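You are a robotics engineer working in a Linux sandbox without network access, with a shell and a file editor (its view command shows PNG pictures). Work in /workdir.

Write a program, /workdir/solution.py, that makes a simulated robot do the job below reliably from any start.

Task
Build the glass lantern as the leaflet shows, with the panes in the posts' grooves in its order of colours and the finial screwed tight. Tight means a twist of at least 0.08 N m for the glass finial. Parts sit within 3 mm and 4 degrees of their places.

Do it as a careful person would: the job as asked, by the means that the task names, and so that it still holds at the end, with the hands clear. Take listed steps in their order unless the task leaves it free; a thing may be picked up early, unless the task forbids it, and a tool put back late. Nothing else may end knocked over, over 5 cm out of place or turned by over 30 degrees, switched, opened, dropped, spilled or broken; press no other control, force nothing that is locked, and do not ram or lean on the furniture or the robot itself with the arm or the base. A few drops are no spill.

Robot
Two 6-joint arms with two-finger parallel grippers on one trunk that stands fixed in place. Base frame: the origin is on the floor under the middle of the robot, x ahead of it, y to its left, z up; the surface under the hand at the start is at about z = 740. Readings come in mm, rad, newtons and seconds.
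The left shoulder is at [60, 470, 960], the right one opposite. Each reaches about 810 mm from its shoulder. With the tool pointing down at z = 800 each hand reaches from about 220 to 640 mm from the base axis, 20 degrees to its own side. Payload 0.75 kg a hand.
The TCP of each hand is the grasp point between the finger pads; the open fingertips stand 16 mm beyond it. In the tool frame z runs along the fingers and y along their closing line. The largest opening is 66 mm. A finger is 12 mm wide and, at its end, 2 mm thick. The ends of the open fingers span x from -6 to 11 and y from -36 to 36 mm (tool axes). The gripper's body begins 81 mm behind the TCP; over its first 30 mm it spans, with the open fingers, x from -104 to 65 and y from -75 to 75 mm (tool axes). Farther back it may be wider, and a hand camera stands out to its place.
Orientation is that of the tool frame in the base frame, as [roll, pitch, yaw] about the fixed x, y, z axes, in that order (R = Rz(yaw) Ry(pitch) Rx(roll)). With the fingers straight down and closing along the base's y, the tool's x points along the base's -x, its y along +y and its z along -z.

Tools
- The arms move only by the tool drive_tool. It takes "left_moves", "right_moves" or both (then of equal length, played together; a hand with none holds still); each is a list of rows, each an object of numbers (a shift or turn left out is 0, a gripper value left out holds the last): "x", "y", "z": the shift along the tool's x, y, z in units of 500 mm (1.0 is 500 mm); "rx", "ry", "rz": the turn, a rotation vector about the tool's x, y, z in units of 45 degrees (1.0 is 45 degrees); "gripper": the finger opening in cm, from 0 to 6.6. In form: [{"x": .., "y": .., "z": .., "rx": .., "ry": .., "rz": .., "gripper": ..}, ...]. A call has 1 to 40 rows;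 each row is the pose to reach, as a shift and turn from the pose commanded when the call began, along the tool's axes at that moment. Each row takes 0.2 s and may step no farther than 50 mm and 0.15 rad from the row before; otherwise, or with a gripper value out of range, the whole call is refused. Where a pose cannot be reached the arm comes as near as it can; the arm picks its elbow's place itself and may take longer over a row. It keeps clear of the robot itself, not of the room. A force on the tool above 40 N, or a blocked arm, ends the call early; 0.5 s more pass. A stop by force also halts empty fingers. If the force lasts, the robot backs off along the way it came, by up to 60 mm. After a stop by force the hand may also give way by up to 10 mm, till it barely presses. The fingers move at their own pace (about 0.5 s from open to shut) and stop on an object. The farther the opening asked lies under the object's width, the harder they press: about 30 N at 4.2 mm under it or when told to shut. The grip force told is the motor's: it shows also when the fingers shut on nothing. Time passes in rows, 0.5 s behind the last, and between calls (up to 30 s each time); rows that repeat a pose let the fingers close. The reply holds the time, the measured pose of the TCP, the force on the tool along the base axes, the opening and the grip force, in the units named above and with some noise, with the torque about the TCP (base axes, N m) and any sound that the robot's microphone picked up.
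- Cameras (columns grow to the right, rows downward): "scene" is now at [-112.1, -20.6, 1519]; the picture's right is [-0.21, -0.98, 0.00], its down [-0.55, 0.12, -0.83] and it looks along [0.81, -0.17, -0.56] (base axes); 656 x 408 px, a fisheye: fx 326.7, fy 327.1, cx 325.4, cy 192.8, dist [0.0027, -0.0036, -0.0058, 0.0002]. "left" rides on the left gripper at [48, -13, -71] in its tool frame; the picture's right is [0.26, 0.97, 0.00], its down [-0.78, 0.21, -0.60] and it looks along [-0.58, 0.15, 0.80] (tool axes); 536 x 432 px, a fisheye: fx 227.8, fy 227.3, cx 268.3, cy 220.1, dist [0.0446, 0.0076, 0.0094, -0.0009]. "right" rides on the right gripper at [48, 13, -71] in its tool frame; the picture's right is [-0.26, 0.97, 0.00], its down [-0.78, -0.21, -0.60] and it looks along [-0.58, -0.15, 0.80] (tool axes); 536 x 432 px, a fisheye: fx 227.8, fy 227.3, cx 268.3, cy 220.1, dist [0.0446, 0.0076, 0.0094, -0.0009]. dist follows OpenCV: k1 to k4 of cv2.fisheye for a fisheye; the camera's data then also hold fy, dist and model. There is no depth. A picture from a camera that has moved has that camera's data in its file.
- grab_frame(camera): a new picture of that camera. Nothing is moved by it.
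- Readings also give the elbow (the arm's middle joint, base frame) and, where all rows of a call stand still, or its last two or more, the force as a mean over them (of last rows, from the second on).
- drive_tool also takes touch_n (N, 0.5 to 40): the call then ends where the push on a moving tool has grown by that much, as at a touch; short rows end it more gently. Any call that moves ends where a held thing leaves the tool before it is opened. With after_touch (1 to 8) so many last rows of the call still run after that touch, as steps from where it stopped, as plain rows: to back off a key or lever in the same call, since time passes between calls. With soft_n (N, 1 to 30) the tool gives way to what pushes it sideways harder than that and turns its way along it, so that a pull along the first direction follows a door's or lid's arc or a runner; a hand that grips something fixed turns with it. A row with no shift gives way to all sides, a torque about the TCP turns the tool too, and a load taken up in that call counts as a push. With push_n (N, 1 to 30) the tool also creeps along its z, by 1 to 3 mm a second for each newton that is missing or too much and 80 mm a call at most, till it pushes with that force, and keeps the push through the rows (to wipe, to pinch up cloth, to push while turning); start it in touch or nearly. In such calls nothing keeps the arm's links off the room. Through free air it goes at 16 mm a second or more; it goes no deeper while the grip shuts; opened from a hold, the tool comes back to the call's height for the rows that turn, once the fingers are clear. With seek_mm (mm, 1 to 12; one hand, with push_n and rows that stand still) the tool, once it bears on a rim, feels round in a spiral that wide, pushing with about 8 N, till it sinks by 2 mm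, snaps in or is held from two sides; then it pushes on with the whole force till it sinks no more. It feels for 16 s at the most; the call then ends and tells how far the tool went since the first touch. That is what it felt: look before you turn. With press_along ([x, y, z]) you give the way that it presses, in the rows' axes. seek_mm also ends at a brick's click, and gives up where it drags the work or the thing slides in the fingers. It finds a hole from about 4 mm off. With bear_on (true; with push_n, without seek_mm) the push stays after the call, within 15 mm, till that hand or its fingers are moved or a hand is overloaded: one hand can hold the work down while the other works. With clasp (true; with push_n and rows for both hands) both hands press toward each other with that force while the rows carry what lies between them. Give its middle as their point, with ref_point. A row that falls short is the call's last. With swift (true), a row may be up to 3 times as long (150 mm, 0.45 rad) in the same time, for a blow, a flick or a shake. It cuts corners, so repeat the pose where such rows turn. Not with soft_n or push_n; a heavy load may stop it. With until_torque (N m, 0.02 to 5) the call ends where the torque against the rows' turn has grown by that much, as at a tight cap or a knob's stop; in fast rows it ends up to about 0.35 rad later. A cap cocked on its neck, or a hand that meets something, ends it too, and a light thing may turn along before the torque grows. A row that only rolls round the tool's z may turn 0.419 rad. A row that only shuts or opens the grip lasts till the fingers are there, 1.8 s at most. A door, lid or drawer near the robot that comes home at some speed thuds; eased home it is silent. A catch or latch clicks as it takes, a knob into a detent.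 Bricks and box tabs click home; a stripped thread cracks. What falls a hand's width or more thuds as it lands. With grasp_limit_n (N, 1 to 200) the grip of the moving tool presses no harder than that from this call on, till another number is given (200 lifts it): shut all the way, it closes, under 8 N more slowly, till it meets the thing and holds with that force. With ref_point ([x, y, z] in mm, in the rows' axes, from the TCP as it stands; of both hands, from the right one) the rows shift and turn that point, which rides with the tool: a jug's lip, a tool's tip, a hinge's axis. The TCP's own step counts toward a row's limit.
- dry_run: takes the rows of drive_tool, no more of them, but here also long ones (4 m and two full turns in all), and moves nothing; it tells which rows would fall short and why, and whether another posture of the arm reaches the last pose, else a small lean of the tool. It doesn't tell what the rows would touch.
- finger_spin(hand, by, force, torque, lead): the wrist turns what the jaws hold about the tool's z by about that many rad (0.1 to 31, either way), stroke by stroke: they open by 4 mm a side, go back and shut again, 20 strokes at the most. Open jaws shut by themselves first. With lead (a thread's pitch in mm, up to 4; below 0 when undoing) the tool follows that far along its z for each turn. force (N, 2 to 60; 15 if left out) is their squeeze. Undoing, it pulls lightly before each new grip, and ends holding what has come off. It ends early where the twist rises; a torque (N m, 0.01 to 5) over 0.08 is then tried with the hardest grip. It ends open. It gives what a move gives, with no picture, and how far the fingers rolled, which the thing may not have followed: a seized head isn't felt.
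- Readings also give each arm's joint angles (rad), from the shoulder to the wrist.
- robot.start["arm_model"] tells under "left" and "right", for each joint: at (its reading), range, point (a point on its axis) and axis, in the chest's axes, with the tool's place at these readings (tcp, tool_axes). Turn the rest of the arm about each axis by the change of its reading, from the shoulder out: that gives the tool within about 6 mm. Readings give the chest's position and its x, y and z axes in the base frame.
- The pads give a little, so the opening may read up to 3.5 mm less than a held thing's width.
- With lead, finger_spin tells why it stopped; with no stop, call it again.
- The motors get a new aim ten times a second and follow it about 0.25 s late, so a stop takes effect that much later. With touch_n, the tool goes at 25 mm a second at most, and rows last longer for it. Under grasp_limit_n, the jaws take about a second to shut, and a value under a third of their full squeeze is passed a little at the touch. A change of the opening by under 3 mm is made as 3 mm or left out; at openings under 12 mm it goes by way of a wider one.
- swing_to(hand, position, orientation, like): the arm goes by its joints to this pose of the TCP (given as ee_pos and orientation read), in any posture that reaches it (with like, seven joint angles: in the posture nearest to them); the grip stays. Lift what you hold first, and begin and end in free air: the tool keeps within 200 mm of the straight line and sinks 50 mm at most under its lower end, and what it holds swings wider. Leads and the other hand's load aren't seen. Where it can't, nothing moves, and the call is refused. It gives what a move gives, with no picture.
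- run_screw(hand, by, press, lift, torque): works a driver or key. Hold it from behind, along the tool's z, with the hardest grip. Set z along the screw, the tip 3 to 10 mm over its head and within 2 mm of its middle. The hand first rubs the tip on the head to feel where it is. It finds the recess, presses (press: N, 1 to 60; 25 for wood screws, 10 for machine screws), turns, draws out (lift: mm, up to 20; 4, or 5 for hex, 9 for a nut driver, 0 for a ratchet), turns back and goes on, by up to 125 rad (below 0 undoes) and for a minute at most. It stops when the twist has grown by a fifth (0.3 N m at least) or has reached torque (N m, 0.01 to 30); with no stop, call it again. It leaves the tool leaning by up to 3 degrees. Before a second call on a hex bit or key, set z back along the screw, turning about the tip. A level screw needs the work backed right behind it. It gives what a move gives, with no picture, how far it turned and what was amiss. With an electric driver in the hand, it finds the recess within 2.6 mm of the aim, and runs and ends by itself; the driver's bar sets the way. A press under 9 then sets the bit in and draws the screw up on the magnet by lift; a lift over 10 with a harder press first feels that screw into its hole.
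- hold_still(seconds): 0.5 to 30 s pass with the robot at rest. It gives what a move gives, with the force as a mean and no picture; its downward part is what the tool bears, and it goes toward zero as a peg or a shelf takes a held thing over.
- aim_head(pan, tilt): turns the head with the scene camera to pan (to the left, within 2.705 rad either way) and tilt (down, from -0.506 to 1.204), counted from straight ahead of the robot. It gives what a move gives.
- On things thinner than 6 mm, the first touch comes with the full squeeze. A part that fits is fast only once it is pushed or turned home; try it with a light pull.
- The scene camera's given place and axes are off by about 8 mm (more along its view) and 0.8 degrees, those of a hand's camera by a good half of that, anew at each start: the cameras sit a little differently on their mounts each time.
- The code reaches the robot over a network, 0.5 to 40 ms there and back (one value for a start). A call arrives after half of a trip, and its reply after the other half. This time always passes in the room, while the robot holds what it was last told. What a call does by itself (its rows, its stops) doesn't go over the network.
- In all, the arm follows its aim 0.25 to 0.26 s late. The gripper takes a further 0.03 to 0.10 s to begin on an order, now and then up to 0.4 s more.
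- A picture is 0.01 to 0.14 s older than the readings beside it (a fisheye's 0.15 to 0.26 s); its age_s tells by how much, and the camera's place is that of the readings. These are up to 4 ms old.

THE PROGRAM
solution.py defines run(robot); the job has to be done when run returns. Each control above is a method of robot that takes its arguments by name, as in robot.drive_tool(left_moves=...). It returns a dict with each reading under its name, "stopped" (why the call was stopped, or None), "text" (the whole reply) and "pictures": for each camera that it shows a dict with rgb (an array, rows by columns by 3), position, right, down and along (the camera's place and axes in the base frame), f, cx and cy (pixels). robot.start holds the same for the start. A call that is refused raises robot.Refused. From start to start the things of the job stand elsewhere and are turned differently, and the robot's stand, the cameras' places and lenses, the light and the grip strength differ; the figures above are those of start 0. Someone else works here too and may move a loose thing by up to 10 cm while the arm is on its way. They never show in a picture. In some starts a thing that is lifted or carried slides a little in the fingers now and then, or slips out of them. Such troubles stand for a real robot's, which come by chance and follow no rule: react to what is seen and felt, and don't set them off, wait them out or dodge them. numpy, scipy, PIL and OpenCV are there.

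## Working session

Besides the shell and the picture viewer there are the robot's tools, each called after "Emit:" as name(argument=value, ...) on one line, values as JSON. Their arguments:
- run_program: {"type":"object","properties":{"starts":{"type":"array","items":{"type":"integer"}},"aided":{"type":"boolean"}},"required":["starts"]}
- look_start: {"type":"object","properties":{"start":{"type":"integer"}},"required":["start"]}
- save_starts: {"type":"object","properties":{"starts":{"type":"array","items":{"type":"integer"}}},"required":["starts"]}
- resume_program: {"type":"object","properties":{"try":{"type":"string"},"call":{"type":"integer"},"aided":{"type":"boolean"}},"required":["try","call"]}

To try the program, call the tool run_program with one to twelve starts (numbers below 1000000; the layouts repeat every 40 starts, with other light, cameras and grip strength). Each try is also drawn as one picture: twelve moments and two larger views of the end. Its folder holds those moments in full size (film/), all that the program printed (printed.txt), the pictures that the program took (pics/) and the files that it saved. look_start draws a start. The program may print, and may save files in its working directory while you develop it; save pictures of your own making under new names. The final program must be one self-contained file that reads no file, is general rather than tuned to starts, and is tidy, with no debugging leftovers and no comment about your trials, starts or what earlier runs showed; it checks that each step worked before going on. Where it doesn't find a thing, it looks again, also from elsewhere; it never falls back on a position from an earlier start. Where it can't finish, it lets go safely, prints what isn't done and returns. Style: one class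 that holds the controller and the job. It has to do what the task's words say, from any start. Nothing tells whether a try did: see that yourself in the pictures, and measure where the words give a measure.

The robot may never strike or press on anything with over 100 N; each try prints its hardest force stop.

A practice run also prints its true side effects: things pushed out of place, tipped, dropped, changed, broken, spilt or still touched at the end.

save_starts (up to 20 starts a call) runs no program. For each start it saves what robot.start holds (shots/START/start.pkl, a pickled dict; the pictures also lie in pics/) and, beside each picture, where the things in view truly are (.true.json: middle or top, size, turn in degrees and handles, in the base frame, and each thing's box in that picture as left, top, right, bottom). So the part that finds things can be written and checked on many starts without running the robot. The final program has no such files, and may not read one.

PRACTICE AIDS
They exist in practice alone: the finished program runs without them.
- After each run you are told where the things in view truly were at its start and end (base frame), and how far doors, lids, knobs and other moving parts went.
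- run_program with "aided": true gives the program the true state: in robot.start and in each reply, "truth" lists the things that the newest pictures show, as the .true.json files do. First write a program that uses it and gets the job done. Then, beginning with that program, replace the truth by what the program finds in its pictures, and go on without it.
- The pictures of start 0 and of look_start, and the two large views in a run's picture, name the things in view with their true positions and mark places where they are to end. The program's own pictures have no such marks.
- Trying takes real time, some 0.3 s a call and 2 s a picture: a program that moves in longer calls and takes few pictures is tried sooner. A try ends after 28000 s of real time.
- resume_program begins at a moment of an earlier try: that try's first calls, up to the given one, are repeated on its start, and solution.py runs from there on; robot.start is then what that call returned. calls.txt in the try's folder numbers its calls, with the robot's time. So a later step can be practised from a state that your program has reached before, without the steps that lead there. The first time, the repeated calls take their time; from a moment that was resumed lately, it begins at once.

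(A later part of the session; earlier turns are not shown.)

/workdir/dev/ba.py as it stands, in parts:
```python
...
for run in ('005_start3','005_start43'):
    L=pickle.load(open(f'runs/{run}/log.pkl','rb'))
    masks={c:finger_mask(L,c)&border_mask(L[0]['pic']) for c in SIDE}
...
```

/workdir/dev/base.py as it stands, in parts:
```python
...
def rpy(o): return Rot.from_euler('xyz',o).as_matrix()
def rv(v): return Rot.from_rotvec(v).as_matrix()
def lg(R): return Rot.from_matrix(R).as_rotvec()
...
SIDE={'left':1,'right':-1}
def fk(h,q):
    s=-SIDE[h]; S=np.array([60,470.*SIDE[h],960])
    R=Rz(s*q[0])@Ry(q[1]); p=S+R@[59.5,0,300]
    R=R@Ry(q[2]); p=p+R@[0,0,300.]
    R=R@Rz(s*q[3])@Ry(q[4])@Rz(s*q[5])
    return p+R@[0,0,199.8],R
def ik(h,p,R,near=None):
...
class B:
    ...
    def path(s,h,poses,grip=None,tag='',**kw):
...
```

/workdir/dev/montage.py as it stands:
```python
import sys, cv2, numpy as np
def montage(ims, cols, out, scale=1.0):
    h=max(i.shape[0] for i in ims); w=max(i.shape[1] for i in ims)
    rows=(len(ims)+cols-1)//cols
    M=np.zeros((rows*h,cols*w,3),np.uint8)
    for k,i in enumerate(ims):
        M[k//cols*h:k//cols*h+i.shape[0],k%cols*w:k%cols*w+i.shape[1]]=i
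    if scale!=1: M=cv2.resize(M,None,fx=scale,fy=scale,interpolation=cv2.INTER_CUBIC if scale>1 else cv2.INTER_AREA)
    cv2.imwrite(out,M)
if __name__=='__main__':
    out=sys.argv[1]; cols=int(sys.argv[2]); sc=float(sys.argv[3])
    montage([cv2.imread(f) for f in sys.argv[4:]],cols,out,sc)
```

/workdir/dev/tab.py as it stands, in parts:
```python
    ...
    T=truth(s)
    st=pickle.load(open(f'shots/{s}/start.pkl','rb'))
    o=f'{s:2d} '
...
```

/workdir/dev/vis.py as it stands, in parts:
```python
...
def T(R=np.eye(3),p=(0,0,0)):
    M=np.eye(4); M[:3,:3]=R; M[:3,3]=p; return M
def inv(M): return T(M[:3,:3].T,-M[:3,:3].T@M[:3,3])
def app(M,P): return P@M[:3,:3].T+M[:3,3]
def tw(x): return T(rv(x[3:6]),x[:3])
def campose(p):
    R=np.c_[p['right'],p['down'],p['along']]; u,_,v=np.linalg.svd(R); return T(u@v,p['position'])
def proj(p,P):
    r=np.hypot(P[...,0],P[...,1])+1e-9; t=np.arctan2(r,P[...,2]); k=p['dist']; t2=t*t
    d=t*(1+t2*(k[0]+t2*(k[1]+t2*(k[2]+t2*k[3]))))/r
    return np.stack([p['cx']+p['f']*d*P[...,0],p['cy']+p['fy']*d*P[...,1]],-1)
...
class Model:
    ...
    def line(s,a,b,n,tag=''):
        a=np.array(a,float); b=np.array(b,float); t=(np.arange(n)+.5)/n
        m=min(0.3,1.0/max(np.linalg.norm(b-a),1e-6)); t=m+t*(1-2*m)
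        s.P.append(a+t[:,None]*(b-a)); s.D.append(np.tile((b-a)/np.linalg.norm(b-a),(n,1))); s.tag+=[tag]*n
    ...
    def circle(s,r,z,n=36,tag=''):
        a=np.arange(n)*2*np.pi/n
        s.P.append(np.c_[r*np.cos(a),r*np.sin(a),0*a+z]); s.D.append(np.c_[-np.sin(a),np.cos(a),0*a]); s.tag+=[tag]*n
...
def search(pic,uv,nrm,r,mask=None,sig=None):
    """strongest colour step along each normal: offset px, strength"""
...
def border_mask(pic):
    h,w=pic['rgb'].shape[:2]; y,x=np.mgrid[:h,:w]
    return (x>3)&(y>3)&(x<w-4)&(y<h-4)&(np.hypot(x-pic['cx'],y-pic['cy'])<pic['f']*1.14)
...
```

```bash
cd /workdir; cat > dev/a3.py <<'E'
from vis import *
from scipy.optimize import least_squares
B=pickle.load(open('tmp/ba.pkl','rb'))
for run in ('005_start3','005_start43'):
  for h in ('right','left'):
    V=[v for v in B['V'] if v['run']==run and v['cam']==h and v['q'][0]>150]
    print(run,h,len(V))
    X=[inv(T(rpy(v['last'][h+'_orientation']),v['last'][h+'_ee_pos']))@v['C0'] for v in V]
    X0=T(Rot.from_matrix([x[:3,:3] for x in X]).mean().as_matrix(),np.mean([x[:3,3] for x in X],0))
    print('mount',X0[:3,3],'sd',np.std([x[:3,3] for x in X],0),np.std([lg(X0[:3,:3].T@x[:3,:3]) for x in X],0)*1000)
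    for v in V:
        E0=v['C0']@inv(X0); E=v['C']@inv(X0); q=ik(h,E0[:3,3],E0[:3,:3]); qt=ik(h,E[:3,3],E[:3,:3]); v['qr']=q; v['qc']=ik(h,*v['cmd'][h])
        D=inv(E0)@E
        if run=='005_start43': print(q,'dp',E[:3,3]-E0[:3,3],'dr',np.degrees(lg(E[:3,:3]@E0[:3,:3].T)),'dq',np.round((qt-q)*1000),'%.0f'%v['q'][0])
    def res(x):
        out=[]
        for v in V:
            p,R=fk(h,v['qr']+x[:6]); D=inv(T(R,p)@X0@tw(x[6:12]))@v['C']; out+=[*D[:3,3],*lg(D[:3,:3])*200]
        return np.r_[out,x[6:9]*0.03,x[9:12]*10]
    r=least_squares(res,np.zeros(12)); e=r.fun[:-6].reshape(-1,6)
    print('offsets deg',np.degrees(r.x[:6]),'mount',r.x[6:9],np.degrees(r.x[9:12]),'rms',e.std(0)[:3],np.degrees(e.std(0)[3:]/200))
E
python3 dev/a3.py
```

```text
005_start3 right 23
mount [ 48.3   12.12 -69.96] sd [0.55 0.38 0.2 ] [0.89 0.63 0.87]
offsets deg [-0.16  0.06 -0.05  0.44  0.17 -1.62] mount [1.21 3.89 4.74] [-0.06  0.03 -0.01] rms [1.31 1.7  1.75] [0.39 0.18 0.47]
005_start3 left 19
mount [ 47.45 -13.09 -70.65] sd [0.47 0.58 0.15] [0.77 0.73 0.78]
offsets deg [-1.76 -0.63  0.47  3.91  0.86 -1.41] mount [2.73 5.44 3.39] [ 0.33 -0.03 -0.11] rms [1.42 1.   1.25] [0.41 0.36 0.23]
005_start43 right 24
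mount [ 47.85  13.06 -70.25] sd [0.4  0.27 0.19] [0.78 0.84 0.73]
[ 1.01  0.31  1.59 -0.    1.28 -0.81] dp [ 2.47  0.21 -0.34] dr [-0.09  0.4   1.66] dq [ -6.   8. -11.   4.   8. -37.] 470
[ 0.88  0.23  1.67  0.29  0.85 -0.66] dp [ 4.25 -1.42  0.85] dr [-0.16 -0.42  1.68] dq [-13.   7. -13.  10.  14. -46.] 575
[ 0.46 -0.02  2.04  0.    1.15 -0.62] dp [ 4.53 -1.88 -0.42] dr [0.46 0.2  1.4 ] dq [-16.  10. -11.   9.   0. -44.] 535
[ 0.33 -0.1   2.06  0.22  0.75 -1.53] dp [ 4.3  -0.79  2.51] dr [-0.71 -0.32  1.27] dq [ -5.  10. -21.  -4.  14. -26.] 554
[ 0.99  0.3   1.59  0.17  0.8  -0.04] dp [ 2.83 -3.1  -0.22] dr [-0.08 -0.39  1.65] dq [-13.  -2.   4.  17.   2. -52.] 611
[0.62 0.59 1.08 0.   1.5  0.22] dp [ 1.64 -5.31  0.08] dr [0.56 0.3  1.69] dq [-14.  -8.  14.  10.  -7. -45.] 285
[ 0.59  0.63  1.06 -0.    1.48 -0.2 ] dp [ 3.73 -3.86  1.46] dr [0.45 0.28 1.52] dq [-13.   3. -11.   8.   7. -41.] 283
[ 0.85  0.17  1.73  0.    1.27 -0.46] dp [ 3.33 -1.35 -0.41] dr [0.24 0.49 1.57] dq [-13.   6.  -7.   8.   4. -43.] 741
[ 1.    0.09  1.79 -0.01  0.99 -0.75] dp [3.21 0.06 1.12] dr [-0.47  0.13  1.37] dq [ -9.   9. -17.   7.  16. -37.] 501
[ 0.9   0.71  1.08 -0.28  0.96 -0.49] dp [ 3.93 -0.05  1.59] dr [-0.68 -0.03  1.86] dq [ -8.   9. -23.  13.  12. -52.] 400
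[ 0.74  0.5   1.35 -0.    1.32 -0.8 ] dp [ 4.81 -0.65 -0.44] dr [0.13 0.17 1.62] dq [ -9.  12. -18.   2.   7. -38.] 582
[0.78 0.36 1.42 0.   1.4  0.16] dp [ 2.21 -4.32  0.05] dr [0.47 0.58 1.63] dq [-15.  -4.   6.  12.  -0. -46.] 491
[ 0.6  -0.16  2.17  0.21  0.91 -2.08] dp [0.98 2.82 0.99] dr [-0.48 -0.64  1.36] dq [ 11.   6. -10. -13.   1.  -7.] 503
[ 0.69  0.58  1.03 -0.    1.56 -0.57] dp [ 3.48 -2.21 -0.15] dr [0.29 0.4  1.95] dq [-10.   8. -13.   7.   7. -45.] 457
[ 0.69  0.58  1.13 -0.    1.46  0.86] dp [-0.26 -5.5  -0.07] dr [0.74 0.42 1.68] dq [-14. -17.  29.  14. -14. -45.] 358
[ 0.56  0.12  1.78 -0.07  0.99  1.06] dp [-1.   -5.64  0.21] dr [ 0.42 -0.02  1.53] dq [-18. -15.  20.  20. -12. -53.] 166
[ 0.97  0.12  1.88 -0.34  0.74  0.98] dp [ 0.98 -5.71 -0.08] dr [-0.22  0.14  1.42] dq [-17. -14.  17.  22. -11. -54.] 541
[ 0.84 -0.09  1.97  0.    1.28 -0.6 ] dp [ 3.01 -1.15 -0.07] dr [0.17 0.41 1.66] dq [-14.   6.  -6.   7.   3. -45.] 722
[ 0.36  0.29  1.62  0.18  1.   -2.04] dp [2.95 1.06 0.5 ] dr [-0.27 -0.38  1.41] dq [  0.   9. -15.  -2.   6. -24.] 455
[ 0.61  0.18  1.64 -0.    1.36 -0.59] dp [ 3.16 -2.57 -1.62] dr [0.33 0.39 1.69] dq [-13.   7.  -4.   7.  -1. -44.] 550
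[ 0.81 -0.17  2.22 -0.39  0.72  1.11] dp [ 0.43 -6.61 -0.97] dr [-0.32  0.32  1.46] dq [-26. -13.  15.  28. -11. -68.] 472
[ 0.97  0.2   1.73 -0.    1.24  1.21] dp [-0.73 -6.68 -1.14] dr [0.62 0.23 1.7 ] dq [-13. -21.  33.   9. -19. -46.] 419
[ 0.49  0.31  1.48  0.14  1.11 -0.74] dp [ 4.16 -2.76  0.64] dr [ 0.06 -0.09  1.47] dq [-13.   9. -15.  10.  10. -41.] 398
[ 0.7  -0.28  2.32  0.34  0.7  -1.6 ] dp [2.77 0.58 2.95] dr [-0.51 -0.57  1.13] dq [ -3.   5. -17. -10.  14. -16.] 559
offsets deg [-0.22 -0.32  0.4   0.31 -0.26 -2.03] mount [-4.14  1.48  1.2 ] [0.32 0.11 0.21] rms [0.66 0.79 0.57] [0.13 0.1  0.13]
005_start43 left 21
mount [ 48.17 -12.27 -70.76] sd [0.47 0.27 0.18] [0.84 0.64 0.58]
[ 0.83  0.64  1.15 -0.03  1.09 -0.85] dp [ 1.07 -2.21 -0.9 ] dr [-2.05  3.11  1.47] dq [-20.  18. -31.  68.  24.  -8.] 477
[ 0.78 -0.09  1.98 -0.01  1.27 -0.77] dp [-3.23 -6.12 -1.33] dr [-2.37  2.98  1.5 ] dq [-21.  13.  -8.  69.   4. -16.] 659
[ 0.78  0.24  1.64 -0.    1.29  0.27] dp [ 1.52  0.02 -1.73] dr [-2.14  3.23  1.6 ] dq [-35.  14. -13.  68.  14. -27.] 544
[ 0.69  0.44  1.37 -0.    1.36 -0.35] dp [-0.08 -0.01 -2.48] dr [-2.54  2.12  0.37] dq [-24.   3.   5.  59.  -6. -32.] 163
[ 0.84  0.07  1.88 -0.04  0.92 -0.21] dp [ 2.64 -2.3  -0.52] dr [-1.85  3.03  2.03] dq [-28.  18. -24.  71.  18. -20.] 620
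[ 0.39  0.4   1.29 -0.    1.48  1.11] dp [-0.02  6.35 -1.51] dr [-3.51  1.99  0.99] dq [-43.  -1.   8.  69.   4. -34.] 193
[0.84 0.48 1.2  0.02 1.2  0.75] dp [ 5.23  4.12 -0.64] dr [-2.    3.28  0.88] dq [-38.  12. -17.  74.  20. -30.] 475
[ 0.63  0.15  1.75 -0.    1.27  0.47] dp [ 2.39  1.22 -1.79] dr [-2.67  2.87  1.69] dq [-41.  15. -12.  69.  13. -34.] 628
[ 0.48 -0.13  2.07 -0.14  0.95 -0.58] dp [ 0.41 -2.78 -2.5 ] dr [-2.71  2.01  2.24] dq [-23.  15. -12.  65.   7.  -8.] 372
[ 0.93  0.28  1.59 -0.    1.3   0.53] dp [ 1.87  1.64 -2.11] dr [-1.64  3.46  1.57] dq [-37.  11.  -7.  67.  11. -28.] 585
[ 0.76  0.87  0.58 -0.    1.72 -0.96] dp [-2.14 -0.53  8.08] dr [-0.61  1.15 -0.18] dq [ -4.  13. -51.  22.  46.  -4.] 167
[ 0.78 -0.07  2.06 -0.17  0.92  0.39] dp [ 3.46  1.62 -2.22] dr [-1.88  3.    2.24] dq [-42.  17. -18.  75.  14. -36.] 598
[ 0.93  0.34  1.6  -0.06  0.94  1.28] dp [ 4.77  8.65 -2.92] dr [-1.54  3.18  1.66] dq [-44.  -1.   9.  77.   4. -45.] 534
[ 0.76  0.13  1.78 -0.    1.26  1.31] dp [ 1.48  5.14 -1.85] dr [-2.49  3.28  1.77] dq [-50.   3.   4.  73.   8. -44.] 382
[ 0.89  0.93  0.54  0.01  1.4  -0.88] dp [ 0.58 -1.52 -0.4 ] dr [-1.96  3.22  0.3 ] dq [-20.  34. -65.  67.  40.  -6.] 304
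[ 1.05  0.34  1.66 -0.35  0.76  0.38] dp [ 1.11  0.03 -2.3 ] dr [-0.24  1.19  2.61] dq [ -3.  13. -17.  10.  21.  36.] 183
[ 0.52  0.3   1.53 -0.    1.33 -0.89] dp [ 0.03 -1.87 -1.44] dr [-0.67  2.09  1.54] dq [ -9.  21. -26.  29.  31.  10.] 188
[ 0.66  0.71  0.78 -0.    1.67  0.72] dp [ 3.45  5.18 -1.51] dr [-2.78  3.01  0.07] dq [-37.  13. -16.  69.  18. -30.] 395
[ 0.72  0.08  1.94 -0.17  0.88 -0.93] dp [-0.8  -2.19 -3.27] dr [-2.21  2.58  2.72] dq [-19.  13. -11.  66.   7.  -2.] 707
[ 0.61  0.37  1.42 -0.01  1.38  0.44] dp [ 3.02  2.13 -1.73] dr [-2.84  2.84  1.2 ] dq [-38.  15. -16.  69.  16. -31.] 513
[ 0.72 -0.12  2.33  0.39  0.53 -1.09] dp [ 0.57 -0.6  -2.71] dr [-0.7   0.16  0.64] dq [ -4.   6.   8.  29. -19. -17.] 151
offsets deg [-1.5  -0.55  0.51  3.42  0.37 -1.  ] mount [-0.9   3.02  5.71] [0.48 0.06 0.07] rms [2.13 2.15 1.73] [0.59 0.48 0.72]
```

```bash
cd /workdir; cat > dev/a4.py <<'E'
from vis import *
from scipy.optimize import least_squares
B=pickle.load(open('tmp/ba.pkl','rb'))
NOM={h:T(np.array([[.2555*s,-.7755,-.578],[.967,.2055*s,.153*s],[0.001,-.5975,.802]]),[48,-13*s,-70.5]) for h,s in SIDE.items()}
for h in NOM: u,_,v=np.linalg.svd(NOM[h][:3,:3]); NOM[h][:3,:3]=u@v
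for run in ('005_start3','005_start43'):
  for h in ('right','left'):
    V=[v for v in B['V'] if v['run']==run and v['cam']==h and v['q'][0]>350]
    print(run,h,len(V))
    X0=NOM[h]
    for src in ('cam','ee','joint'):
      for v in V:
        if src=='cam': E0=v['C0']@inv(X0); v['qr']=ik(h,E0[:3,3],E0[:3,:3])
        if src=='ee': v['qr']=ik(h,np.array(v['last'][h+'_ee_pos']),rpy(v['last'][h+'_orientation']))
        if src=='joint': v['qr']=np.delete(v['last'][h+'_joint angles'],2)
      for mode in ('A','B','C'):
        def res(x):
            out=[]
            for v in V:
                q=v['qr']
                _,R=fk(h,q+x[:6]); p,_=fk(h,q+(x[12:18] if mode!='A' else 0))
                if mode=='A': p=p+x[12:15]*100
                if mode=='C':
                    e=q-ik(h,*v['cmd'][h]); _,R=fk(h,q+x[:6]+x[18:24]*e);p,_=fk(h,q+x[12:18]+x[18:24]*e)
                D=inv(T(R,p)@X0@tw(x[6:12]))@v['C']; out+=[*D[:3,3],*lg(D[:3,:3])*200]
            return np.r_[out,x[6:9]*0.03,x[9:12]*10,x[12:18]*3,x[18:]*.3]
        r=least_squares(res,np.zeros(24),loss='soft_l1',f_scale=0.7); e=r.fun[:6*len(V)].reshape(-1,6)
        if src=='cam' or mode=='B': print(' ',src,mode,'a',np.degrees(r.x[:6]),'b',np.degrees(r.x[12:18]),'mount',r.x[6:9],np.degrees(r.x[9:12]),'mad',1.48*np.median(abs(e),0)[:3],np.degrees(1.48*np.median(abs(e),0)[3:]/200),r.x[18:] if mode=='C' else '')
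E
python3 dev/a4.py
```

```text
005_start3 right 18
  cam A a [   0.03  346.88 -347.      0.37    0.06   -1.52] b [-1.08 -0.44  0.82  0.    0.    0.  ] mount [0.71 4.12 7.14] [ 0.18 -0.02 -0.04] mad [0.65 0.49 0.4 ] [0.09 0.08 0.12] 
  cam B a [  -0.02 -218.48  218.4     0.41    0.01   -1.58] b [-0.06 -0.25  0.21  0.42  0.07  0.  ] mount [0.9  4.26 6.2 ] [ 0.19 -0.02 -0.05] mad [0.53 0.62 0.29] [0.09 0.06 0.13] 
  cam C a [-0.05  3.09 -3.34  0.4   0.16 -1.57] b [-0.04 -0.3   0.18  0.32  0.15 -0.  ] mount [0.83 4.17 6.62] [ 0.19 -0.02 -0.04] mad [0.62 0.56 0.37] [0.11 0.06 0.13] [-0.12  0.    0.05  0.07 -0.12  0.13]
  ee B a [  -0.17 -264.28  264.19    0.38    0.03   -1.68] b [-0.13 -0.25  0.32  0.33 -0.11  0.  ] mount [0.44 4.23 6.23] [ 0.25 -0.02 -0.03] mad [0.6  0.41 0.4 ] [0.1  0.06 0.17] 
  joint B a [-0.04 -2.85  2.76  0.36  0.04 -1.51] b [-0.13 -0.26  0.3   0.35 -0.06  0.  ] mount [0.36 4.23 6.5 ] [ 0.18 -0.02 -0.03] mad [0.7  0.59 0.28] [0.1  0.08 0.13] 
005_start3 left 15
  cam A a [  -0.66  974.32 -974.45    4.11    0.72   -0.4 ] b [-1.28  2.4   0.85  0.    0.    0.  ] mount [2.38 5.11 1.74] [ 0.28  0.04 -0.04] mad [1.32 0.84 0.7 ] [0.09 0.13 0.11] 
  cam B a [  -1.02 -526.1   526.09    4.14    0.66   -0.78] b [-1.12 -0.2  -0.18  2.26  1.76  0.  ] mount [2.36 5.57 2.94] [ 0.24  0.04 -0.04] mad [0.22 0.34 0.37] [0.06 0.11 0.08] 
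  cam C a [  -0.97 -582.5   582.25    4.13    0.87   -0.71] b [-1.13 -0.2  -0.19  2.26  1.75 -0.  ] mount [2.38 5.57 2.91] [ 0.25  0.04 -0.04] mad [0.19 0.33 0.39] [0.08 0.15 0.06] [-0.02  0.01  0.01 -0.09 -0.    0.16]
  ee B a [  -1.14 -590.33  590.31    4.17    0.63   -0.93] b [-1.15 -0.14 -0.19  2.53  1.47  0.  ] mount [2.82 5.87 2.43] [ 0.28  0.07 -0.03] mad [0.39 0.3  0.31] [0.06 0.14 0.09] 
  joint B a [  -0.88 -599.13  598.92    4.17    0.83   -0.59] b [-1.18 -0.16 -0.21  2.62  1.48  0.  ] mount [2.86 5.67 2.57] [ 0.23  0.08 -0.03] mad [0.3  0.36 0.46] [0.1  0.09 0.1 ] 
005_start43 right 21
  cam A a [  -0.11 -174.34  174.53    0.3    -0.34   -1.94] b [-0.42 -0.93  0.39  0.    0.    0.  ] mount [-4.25  1.5   1.81] [0.31 0.1  0.21] mad [0.58 0.37 0.59] [0.14 0.08 0.09] 
  cam B a [ -0.16  65.91 -65.67   0.32  -0.41  -2.  ] b [-0.18 -0.18  0.28  0.27 -0.08  0.  ] mount [-4.22  1.73  0.9 ] [0.31 0.1  0.21] mad [0.7  0.55 0.74] [0.12 0.07 0.09] 
  cam C a [  -0.1  -350.23  350.36    0.32   -0.39   -1.94] b [-0.15 -0.28  0.22  0.22 -0.02  0.  ] mount [-4.26  1.48  1.27] [0.27 0.1  0.21] mad [0.57 0.41 0.66] [0.14 0.09 0.07] [0.01 0.05 0.08 0.35 0.15 0.17]
  ee B a [  -0.18 -304.83  305.13    0.29   -0.41   -1.98] b [-0.14 -0.15  0.3   0.34 -0.14  0.  ] mount [-4.48  1.78  0.88] [0.36 0.13 0.24] mad [0.67 0.56 0.65] [0.1  0.07 0.13] 
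  joint B a [ -0.15  21.44 -21.11   0.32  -0.43  -1.94] b [-0.15 -0.17  0.31  0.39 -0.13  0.  ] mount [-4.46  1.7   1.08] [0.35 0.12 0.23] mad [0.45 0.57 0.52] [0.12 0.08 0.11] 
005_start43 left 14
  cam A a [  -0.78 -543.6   542.31    4.02    1.83   -0.28] b [-1.16  1.27 -0.49  0.    0.    0.  ] mount [-0.45  3.63  4.25] [0.12 0.15 0.13] mad [1.34 1.32 1.19] [0.11 0.07 0.04] 
  cam B a [  -1.18 -146.81  145.85    4.08    1.58   -0.7 ] b [-1.23 -0.13 -0.16  2.88  1.34  0.  ] mount [-0.54  3.05  6.48] [0.06 0.14 0.12] mad [0.24 0.44 0.3 ] [0.1  0.07 0.06] 
  cam C a [  -1.19 -844.67  843.47    4.07    1.68   -0.68] b [-1.26 -0.27 -0.07  2.95  1.11  0.  ] mount [-0.56  3.1   6.34] [0.06 0.13 0.12] mad [0.44 0.55 0.42] [0.09 0.06 0.07] [-0.02  0.07  0.13 -0.04  0.06  0.08]
  ee B a [  -1.2   171.27 -172.3     4.11    1.63   -0.71] b [-1.25 -0.14 -0.15  2.73  1.39  0.  ] mount [-0.31  3.2   6.31] [0.12 0.16 0.13] mad [0.3  0.59 0.27] [0.08 0.08 0.05] 
  joint B a [  -1.15 -205.19  204.43    4.16    1.36   -0.64] b [-1.21 -0.1  -0.17  2.69  1.35  0.  ] mount [-0.19  3.28  6.23] [0.06 0.16 0.13] mad [0.39 0.56 0.47] [0.16 0.06 0.1 ] 
```

```bash
cd /workdir; cat > dev/a5.py <<'E'
from vis import *
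from scipy.optimize import least_squares
B=pickle.load(open('tmp/ba.pkl','rb'))
NOM={h:T(np.array([[.2555*s,-.7755,-.578],[.967,.2055*s,.153*s],[0.001,-.5975,.802]]),[48,-13*s,-70.5]) for h,s in SIDE.items()}
for h in NOM: u,_,v=np.linalg.svd(NOM[h][:3,:3]); NOM[h][:3,:3]=u@v
for run in ('005_start3','005_start43'):
  for h in ('right','left'):
    V=[v for v in B['V'] if v['run']==run and v['cam']==h and v['q'][0]>350]
    print(run,h,len(V))
    X0=NOM[h]
    for v in V:
        E0=v['C0']@inv(X0); v['qr']=ik(h,E0[:3,3],E0[:3,:3])
    for mode in ('pure','base','basrot'):
        def res(x):
            out=[]
            for v in V:
                q=v['qr']
                p,R=fk(h,q+x[:6]); E=T(R,p)
                if mode!='pure': E=T(p=x[12:15])@E
                if mode=='basrot': S=T(p=[60,470*SIDE[h],960]); E=S@T(rv([x[15],x[16],0]))@inv(S)@E
                D=inv(E@X0@tw(x[6:12]))@v['C']; out+=[*D[:3,3],*lg(D[:3,:3])*200]
            return np.r_[out,x[6:9]*0.03,x[9:12]*10,x[12:15]*.03,x[15:]*10,x[:6]*3]
        r=least_squares(res,np.zeros(17),loss='soft_l1',f_scale=0.7); e=r.fun[:6*len(V)].reshape(-1,6)
        print(' ',mode,'a',np.degrees(r.x[:6]),'mount',r.x[6:9],np.degrees(r.x[9:12]),'mad',1.48*np.median(abs(e),0)[:3],np.degrees(1.48*np.median(abs(e),0)[3:]/200),r.x[12:15],np.degrees(r.x[15:]))
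E
python3 dev/a5.py
```

```text
005_start3 right 18
  pure a [-0.06 -0.3   0.27  0.41 -0.03 -1.49] mount [0.83 4.15 6.25] [ 0.18  0.06 -0.15] mad [0.57 0.61 0.23] [0.08 0.06 0.13] [0. 0. 0.] [0. 0.]
  base a [-0.    0.04 -0.19  0.42  0.06 -1.44] mount [0.69 4.05 7.17] [ 0.21  0.05 -0.15] mad [0.49 0.53 0.27] [0.09 0.05 0.11] [-1.52 -2.07  0.78] [0. 0.]
  basrot a [ 0.01  0.78 -0.15  0.43  0.01 -1.43] mount [0.74 4.1  7.1 ] [ 0.31  0.06 -0.14] mad [0.44 0.41 0.28] [0.08 0.09 0.05] [-1.31 -2.07  0.52] [ 0.57 -0.59]
005_start3 left 15
  pure a [-1.84 -0.52  0.36  4.14  0.93 -1.47] mount [3.29 5.22 2.9 ] [ 0.18 -0.08  0.  ] mad [0.65 0.84 0.47] [0.09 0.13 0.12] [0. 0. 0.] [0. 0.]
  base a [-1.19 -0.09 -0.28  4.14  1.03 -0.86] mount [2.54 4.9  3.97] [ 0.24 -0.01  0.01] mad [0.4  0.25 0.35] [0.05 0.11 0.07] [1.28 6.25 1.16] [0. 0.]
  basrot a [-1.18  0.25 -0.3   3.97  1.05 -0.81] mount [2.55 4.94 3.79] [ 0.23 -0.    0.01] mad [0.3  0.24 0.31] [0.06 0.07 0.1 ] [1.02 5.81 0.88] [-0.37 -0.14]
005_start43 right 21
  pure a [-0.2  -0.29  0.44  0.33 -0.3  -1.87] mount [-4.36  1.68  0.95] [0.31 0.2  0.08] mad [0.62 0.65 0.54] [0.14 0.08 0.08] [0. 0. 0.] [0. 0.]
  base a [-0.06  0.06  0.02  0.33 -0.27 -1.74] mount [-4.28  1.42  2.08] [0.34 0.18 0.07] mad [0.37 0.42 0.47] [0.13 0.06 0.1 ] [-0.99 -2.6   1.4 ] [0. 0.]
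  basrot a [-0.06  0.35  0.06  0.39 -0.31 -1.76] mount [-4.26  1.43  2.12] [0.36 0.2  0.09] mad [0.36 0.41 0.54] [0.1  0.09 0.11] [-0.77 -2.71  1.5 ] [ 0.15 -0.28]
005_start43 left 14
  pure a [-1.69 -0.28  0.19  4.13  0.78 -1.16] mount [0.23 3.17 6.06] [0.01 0.07 0.18] mad [0.54 0.71 0.45] [0.07 0.1  0.12] [0. 0. 0.] [0. 0.]
  base a [-1.33 -0.08 -0.31  4.1   1.02 -0.81] mount [-0.53  3.04  6.75] [0.04 0.1  0.18] mad [0.4  0.32 0.22] [0.08 0.07 0.08] [ 0.47  3.65 -0.41] [0. 0.]
  basrot a [-1.32  0.16 -0.29  4.11  1.   -0.8 ] mount [-0.53  3.04  6.77] [0.05 0.1  0.18] mad [0.39 0.31 0.24] [0.07 0.07 0.08] [ 0.53  3.68 -0.35] [-0.16 -0.19]
```

```bash
cd /workdir
python3 - <<'E'
import pickle,cv2,sys,numpy as np
sys.path.insert(0,'dev')
from montage import montage
L=pickle.load(open('runs/005_start43/log.pkl','rb'))
ims=[]
for h in ('right','left'):
    A=np.median(np.stack([l['pic']['rgb'] for l in L if l['cam']==h and l['tag']=='view']),axis=0)[:,:,::-1]
    A=(255*np.clip(A/110.,0,1)**0.8).astype(np.uint8)[130:]
    A=cv2.resize(A,None,fx=3,fy=3,interpolation=cv2.INTER_CUBIC)
    for x in range(0,536,20): cv2.line(A,(x*3+1,0),(x*3+1,8),(0,0,255)); cv2.putText(A,str(x),(x*3-10,20),0,0.35,(0,0,255))
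    for y in range(140,432,20):
        cv2.putText(A,str(y),(0,(y-130)*3+4),0,0.35,(0,0,255))
        for x in range(0,536,20): cv2.circle(A,(x*3+1,(y-130)*3+1),1,(0,0,255),-1)
    ims.append(A)
montage(ims,1,'tmp/m.png')
E
```

```text
(no output)
```

View /workdir/tmp/m.png

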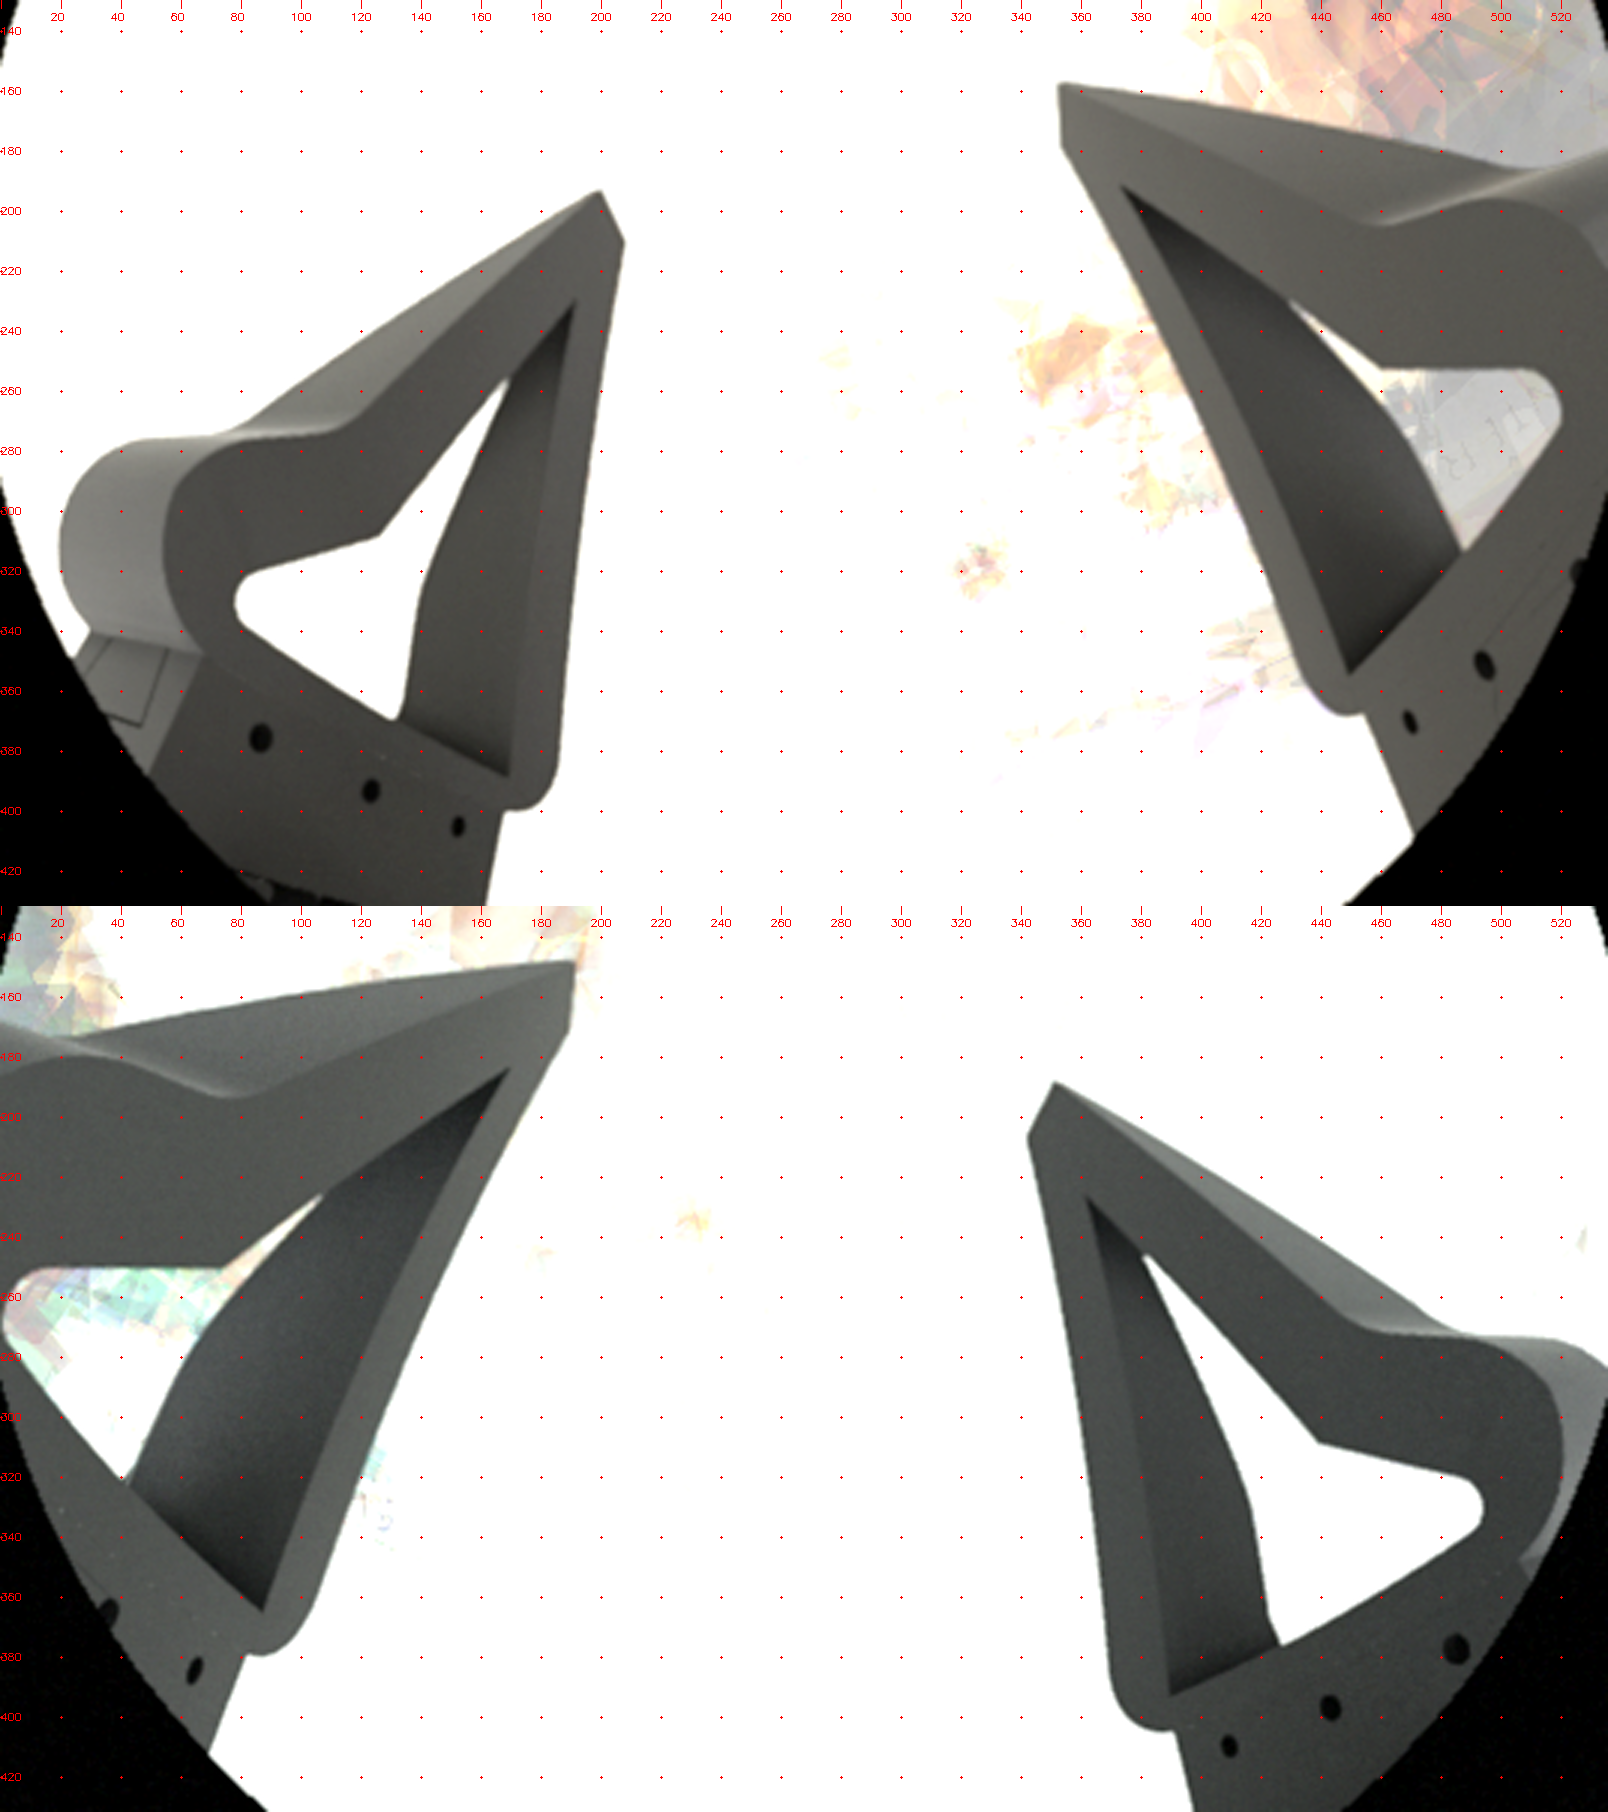

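```bash
cd /workdir; cat >> dev/vis.py <<'E'
NOM={h:T(np.array([[.2555*s,-.7755,-.578],[.967,.2055*s,.153*s],[0.001,-.5975,.802]]),[48,-13*s,-70.5]) for h,s in SIDE.items()}
for h in NOM: u,_,v=np.linalg.svd(NOM[h][:3,:3]); NOM[h][:3,:3]=u@v
E
cat > dev/a6.py <<'E'
from vis import *
from scipy.optimize import least_squares
L=pickle.load(open('runs/005_start43/log.pkl','rb')); pic=L[0]['pic']
pts=dict(A=[(200,193),(352.5,157),(191,148),(351,188)],B=[(208,210),(353,178),(189,171),(342,206.5)],C=[(126,308),(460,252),(74,250),(439,308)],
D=[(152,405),(469.5,370),(64.5,383),(409.5,410)],E=[(169,388),(449.5,354),(87,364),(389.5,392)],F=[(191,230),(373,191),(170,183),(362,227)],G=[(115,272),(461,205),(80,193),(453,270)],
H=[(168,400),(454,367),(81,379),(391,404)],I=[(186,380),(434,352),(104,362),(370,388)],J=[(86,320),(510,253),(12,250),(487,320)],K=[(81,339),(519,272),(1,276),(491,339)])
X={'right':NOM['right']@tw([-4.28,1.42,2.08,*np.radians([.34,.18,.07])]),'left':NOM['left']@tw([-.53,3.04,6.75,*np.radians([.04,.1,.18])])}
print(X['right'][:3,3],X['left'][:3,3])
def res(x,pr):
    out=[]
    for i,k in enumerate(pts):
        P=x[12+3*i:15+3*i]
        for j,(h,s) in enumerate((('right',-1),('right',1),('left',-1),('left',1))):
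            out+=list(proj(pic,app(inv(X[h]@tw(x[6*(j//2):][:6])),np.array([P[0],s*(33+P[1]),P[2]])))-pts[k][j])
    return np.r_[out,x[:12]*np.tile([1,1,1,200,200,200],2)*pr]
for pr in (100,0.3):
    r=least_squares(res,np.zeros(12+3*len(pts)),args=(pr,))
    print('rms',r.fun[:-12].std(),[(X[h]@tw(r.x[6*j:][:6]))[:3,3] for j,h in enumerate(X)],np.degrees(r.x[3:6]),np.degrees(r.x[9:12]))
    for i,k in enumerate(pts): print(k,r.x[12+3*i:15+3*i],end='; ')
    print()
E
python3 dev/a6.py
```

```text
[ 46.79   8.25 -69.68] [ 41.61 -11.86 -66.9 ]
rms 1.5604456948139707 [array([ 46.79,   8.25, -69.7 ]), array([ 41.61, -11.86, -66.89])] [-0. -0.  0.] [ 0. -0. -0.]
A [ 7.41  1.04 17.1 ]; B [-1.74  0.39 15.7 ]; C [  9.69   6.93 -43.65]; D [-11.99   7.89 -62.96]; E [-17.7    7.55 -56.28]; F [ 2.    1.94 -2.89]; G [ 17.98   7.75 -38.  ]; H [-18.89   7.97 -59.89]; I [-25.66   7.   -52.33]; J [ 17.68   9.17 -52.71]; K [ 17.13   8.02 -56.7 ]; 
rms 0.762808858191049 [array([ 46.95,   7.24, -70.17]), array([ 41.46, -12.24, -66.42])] [-0.04  0.18 -0.36] [-0.01  0.37 -0.35]
A [ 8.62 -0.06 14.32]; B [-0.12 -0.78 12.75]; C [ 10.86   5.6  -44.45]; D [-10.59   6.87 -63.04]; E [-15.87   6.37 -56.59]; F [ 3.4   0.79 -5.05]; G [ 18.93   6.29 -39.08]; H [-17.12   6.83 -60.08]; I [-23.24   5.64 -52.85]; J [ 18.62   7.69 -53.21]; K [ 17.99   6.73 -57.  ]; 
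```

```bash
cd /workdir; cat > dev/fing.py <<'E'
from vis import *
from scipy.optimize import least_squares
from montage import montage
L=pickle.load(open('runs/005_start43/log.pkl','rb')); pic=L[0]['pic']
X={'right':NOM['right']@tw([-4.28,1.42,2.08,*np.radians([.34,.18,.07])]),'left':NOM['left']@tw([-.53,3.04,6.75,*np.radians([.04,.1,.18])])}
def tri(q):
    f=lambda P:np.concatenate([proj(pic,app(inv(X[h]),np.array([P[0],s*(33+P[1]),P[2]])))-q[j] for j,(h,s) in enumerate((('right',-1),('right',1),('left',-1),('left',1)))])
    r=least_squares(f,np.array([0,5,-30.])); return r.x
A2=tri([(80,273),(505,186),(20,173),(485,270)]); W=tri([(140,327),(466,272),(65,278),(417,330)]); print(A2,W)
A,Bp,C,I,J,K,E,H,F=map(np.array,([7.4,1,17],[-1.7,.4,15.7],[9.7,6.9,-43.6],[-25.6,7,-52.3],[17.7,9.2,-52.7],[17.1,8,-56.7],[-17.7,7.5,-56.3],[-18.9,8,-59.9],[2,1.9,-2.9]))
mix=lambda a,b,t:a+(b-a)*t
lines=np.array([[mix(A,Bp,.15),mix(A,Bp,.85)],[mix(Bp,I,.04),mix(Bp,I,.5)],[mix(Bp,I,.5),mix(Bp,I,.95)],[mix(A,A2,.05),mix(A,A2,.9)],[mix(C,F,.08),mix(C,F,.45)],[mix(C,J,.12),mix(C,J,.85)],[mix(K,E,.08),mix(K,E,.3)]])
NS=[5,16,20,24,10,10,10]
V=[]
for s in range(40):
    st=pickle.load(open(f'shots/{s}/start.pkl','rb'))
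    for h in SIDE: V.append(dict(id=(s,h),h=h,pic=st['pictures'][h],w=st[h+'_grip_width']))
for run,s in (('005_start3',3),('005_start43',43)):
    for l in pickle.load(open(f'runs/{run}/log.pkl','rb')):
        h=l['cam']
        if l['tag']=='grip' and l['last'][h+'_grip_width']>25: V.append(dict(id=(s,h),h=h,pic=l['pic'],w=l['last'][h+'_grip_width']))
ids=sorted(set(v['id'] for v in V)); mount={i:np.zeros(6) for i in ids}
def pts(lines,w):
    P=np.concatenate([mix(a,b,np.linspace(0,1,n)[:,None]) for (a,b),n in zip(lines,NS)]); D=np.concatenate([np.tile((b-a)/np.linalg.norm(b-a),(n,1)) for (a,b),n in zip(lines,NS)])
    P=P+[0,w/2,0]; return np.r_[P,P*[1,-1,1]],np.r_[D,D*[1,-1,1]]
def pr(v,lines,m): P,D=pts(lines,v['w']); return proj(v['pic'],app(inv(NOM[v['h']]@tw(m)),P))
bm=border_mask(pic); l0=lines.copy()
for it,r in enumerate((25,20,14,10,6,4,3,2,2,2,1.5,1.5)):
    nl=lines.size; N=nl+6*len(ids); Hh=np.zeros((N,N)); g=np.zeros(N); EE=[];WW=[]
    for v in V:
        m=mount[v['id']]; P,D=pts(lines,v['w']); Ci=inv(NOM[v['h']]@tw(m)); uv=proj(v['pic'],app(Ci,P)); d=proj(v['pic'],app(Ci,P+.1*D))-uv; n=np.c_[-d[:,1],d[:,0]]; n/=np.linalg.norm(n,axis=1)[:,None]
        off,st=search(v['pic'],uv,n,r,bm); e=-off; w=(st>15)/(1+(e/(.35*r))**2)**2
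        Jm=[((pr(v,lines,m+np.eye(6)[i]*h)-uv)*n).sum(1)/h for i,h in enumerate([.01]*3+[1e-4]*3)]
        Jl=[((pr(v,lines+np.eye(nl)[i].reshape(lines.shape)*.01,m)-uv)*n).sum(1)/.01 for i in range(nl)]
        Jx=np.stack(Jl+Jm,1); c=list(range(nl))+list(nl+6*ids.index(v['id'])+np.arange(6)); Hh[np.ix_(c,c)]+=Jx.T@(Jx*w[:,None])/r**2*4; g[c]+=Jx.T@(w*e)/r**2*4; EE.append(e);WW.append(w); v['q']=(w.sum(),np.sqrt((w*e*e).sum()/w.sum()))
    ii=np.arange(nl); Hh[ii,ii]+=(1e4 if it<3 else 1)
    for k,i in enumerate(ids):
        ii=nl+6*k+np.arange(6); p=1/np.array([3,3,3,.005,.005,.005])**2; Hh[ii,ii]+=p; g[ii]+=p*mount[i]
    x=-np.linalg.solve(Hh,g); lines=lines+x[:nl].reshape(lines.shape)
    for k,i in enumerate(ids): mount[i]=mount[i]+x[nl+6*k:][:6]
    EE=np.array(EE);WW=np.array(WW); print(r,WW.mean(),np.sqrt((WW*EE*EE).sum()/WW.sum()))
print(repr(lines.round(2).tolist())); k=np.tile(np.repeat(np.arange(len(NS)),NS),2); print([(round(WW[:,k==i].mean(),2),round(np.sqrt((WW*EE*EE)[:,k==i].sum()/WW[:,k==i].sum()),2)) for i in range(len(NS))])
for h in SIDE:
    M=np.array([mount[i] for i in ids if i[1]==h]); M[:,3:]=np.degrees(M[:,3:]); print(h,M.mean(0),M.std(0))
for i in ((3,'right'),(3,'left'),(43,'right'),(43,'left')): print(i,mount[i][:3],np.degrees(mount[i][3:]))
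print(sorted([(round(v['q'][0]),v['id']) for v in V])[:12])
pickle.dump((lines,mount),open('tmp/fing.pkl','wb'))
E
python3 dev/fing.py
```

```text
[ 19.8   22.09 -38.11] [-10.87  21.46 -37.98]
25 0.41187975325155973 5.1108814134552
20 0.5809543087704936 2.862057560892625
14 0.6498611980354346 1.6404616192115535
10 0.6770014296108431 1.1037740610128504
6 0.7345412498495258 0.5213390076866188
4 0.7500860028407316 0.31533805746339344
3 0.7532489655954195 0.23267780220805437
2 0.7251312016084287 0.17987494933834183
2 0.7452482515751954 0.16554086375882496
2 0.7529688606105763 0.16030310798303557
1.5 0.714367593971599 0.143968508207635
1.5 0.720569937190935 0.13965214536377873
[[[6.1, 0.17, 16.86], [-0.35, 0.04, 16.58]], [[-3.08, 0.41, 13.1], [-14.16, 3.43, -18.14]], [[-14.16, 3.44, -18.12], [-24.94, 6.37, -48.7]], [[8.22, 3.3, 14.78], [17.74, 22.78, -31.64]], [[9.08, 6.48, -40.32], [6.63, 4.29, -25.24]], [[11.2, 6.74, -44.32], [17.4, 7.38, -50.85]], [[14.31, 7.75, -55.22], [6.66, 7.72, -55.23]]]
[(np.float64(0.72), np.float64(0.16)), (np.float64(0.79), np.float64(0.14)), (np.float64(0.84), np.float64(0.12)), (np.float64(0.77), np.float64(0.13)), (np.float64(0.41), np.float64(0.16)), (np.float64(0.73), np.float64(0.13)), (np.float64(0.56), np.float64(0.2))]
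left [ 0.47  0.29 -0.07  0.06  0.06  0.04] [2.12 2.5  4.5  0.26 0.21 0.31]
right [ 0.03 -0.21  0.11 -0.04  0.13  0.07] [2.73 2.4  4.13 0.31 0.2  0.3 ]
(3, 'right') [0.07 4.17 7.75] [ 0.28  0.21 -0.23]
(3, 'left') [2.44 4.92 4.23] [ 0.43  0.08 -0.01]
(43, 'right') [-4.97  1.41  3.03] [ 0.59  0.44 -0.26]
(43, 'left') [-0.82  2.25  8.34] [ 0.11  0.24 -0.03]
[(35, (19, 'right')), (35, (29, 'right')), (42, (15, 'left')), (44, (22, 'left')), (46, (10, 'left')), (51, (8, 'right')), (55, (30, 'left')), (63, (9, 'right')), (66, (5, 'right')), (73, (25, 'left')), (84, (14, 'left')), (111, (43, 'right'))]
```

```bash
cd /workdir; cat > dev/a7.py <<'E'
from vis import *
from montage import montage
ims=[]
for s in range(40):
    st=pickle.load(open(f'shots/{s}/start.pkl','rb'))
    y,z=np.meshgrid(np.arange(450,-450,-3.),np.arange(1030,740,-3.)); P=np.stack([660+(z-740)*.36,y,z],-1)
    best=None
    row=[]
    for h in ('left','right','scene'):
        p=st['pictures'][h]; uv=proj(p,app(inv(campose(p)),P)).astype(np.float32)
        row.append(cv2.remap(p['rgb'],uv[...,0],uv[...,1],cv2.INTER_LINEAR)[:,:,::-1])
    row.sort(key=lambda a:-((a.max(2)>100).mean()+30*((a.max(2).astype(int)-a.min(2))>35).mean()))
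    im=np.vstack(row[:2]).copy(); cv2.putText(im,str(s),(2,14),0,.5,(0,0,255),2); ims.append(im)
montage(ims,6,'tmp/m.png',1.1)
E
python3 dev/a7.py
```

```text
(no output)
```

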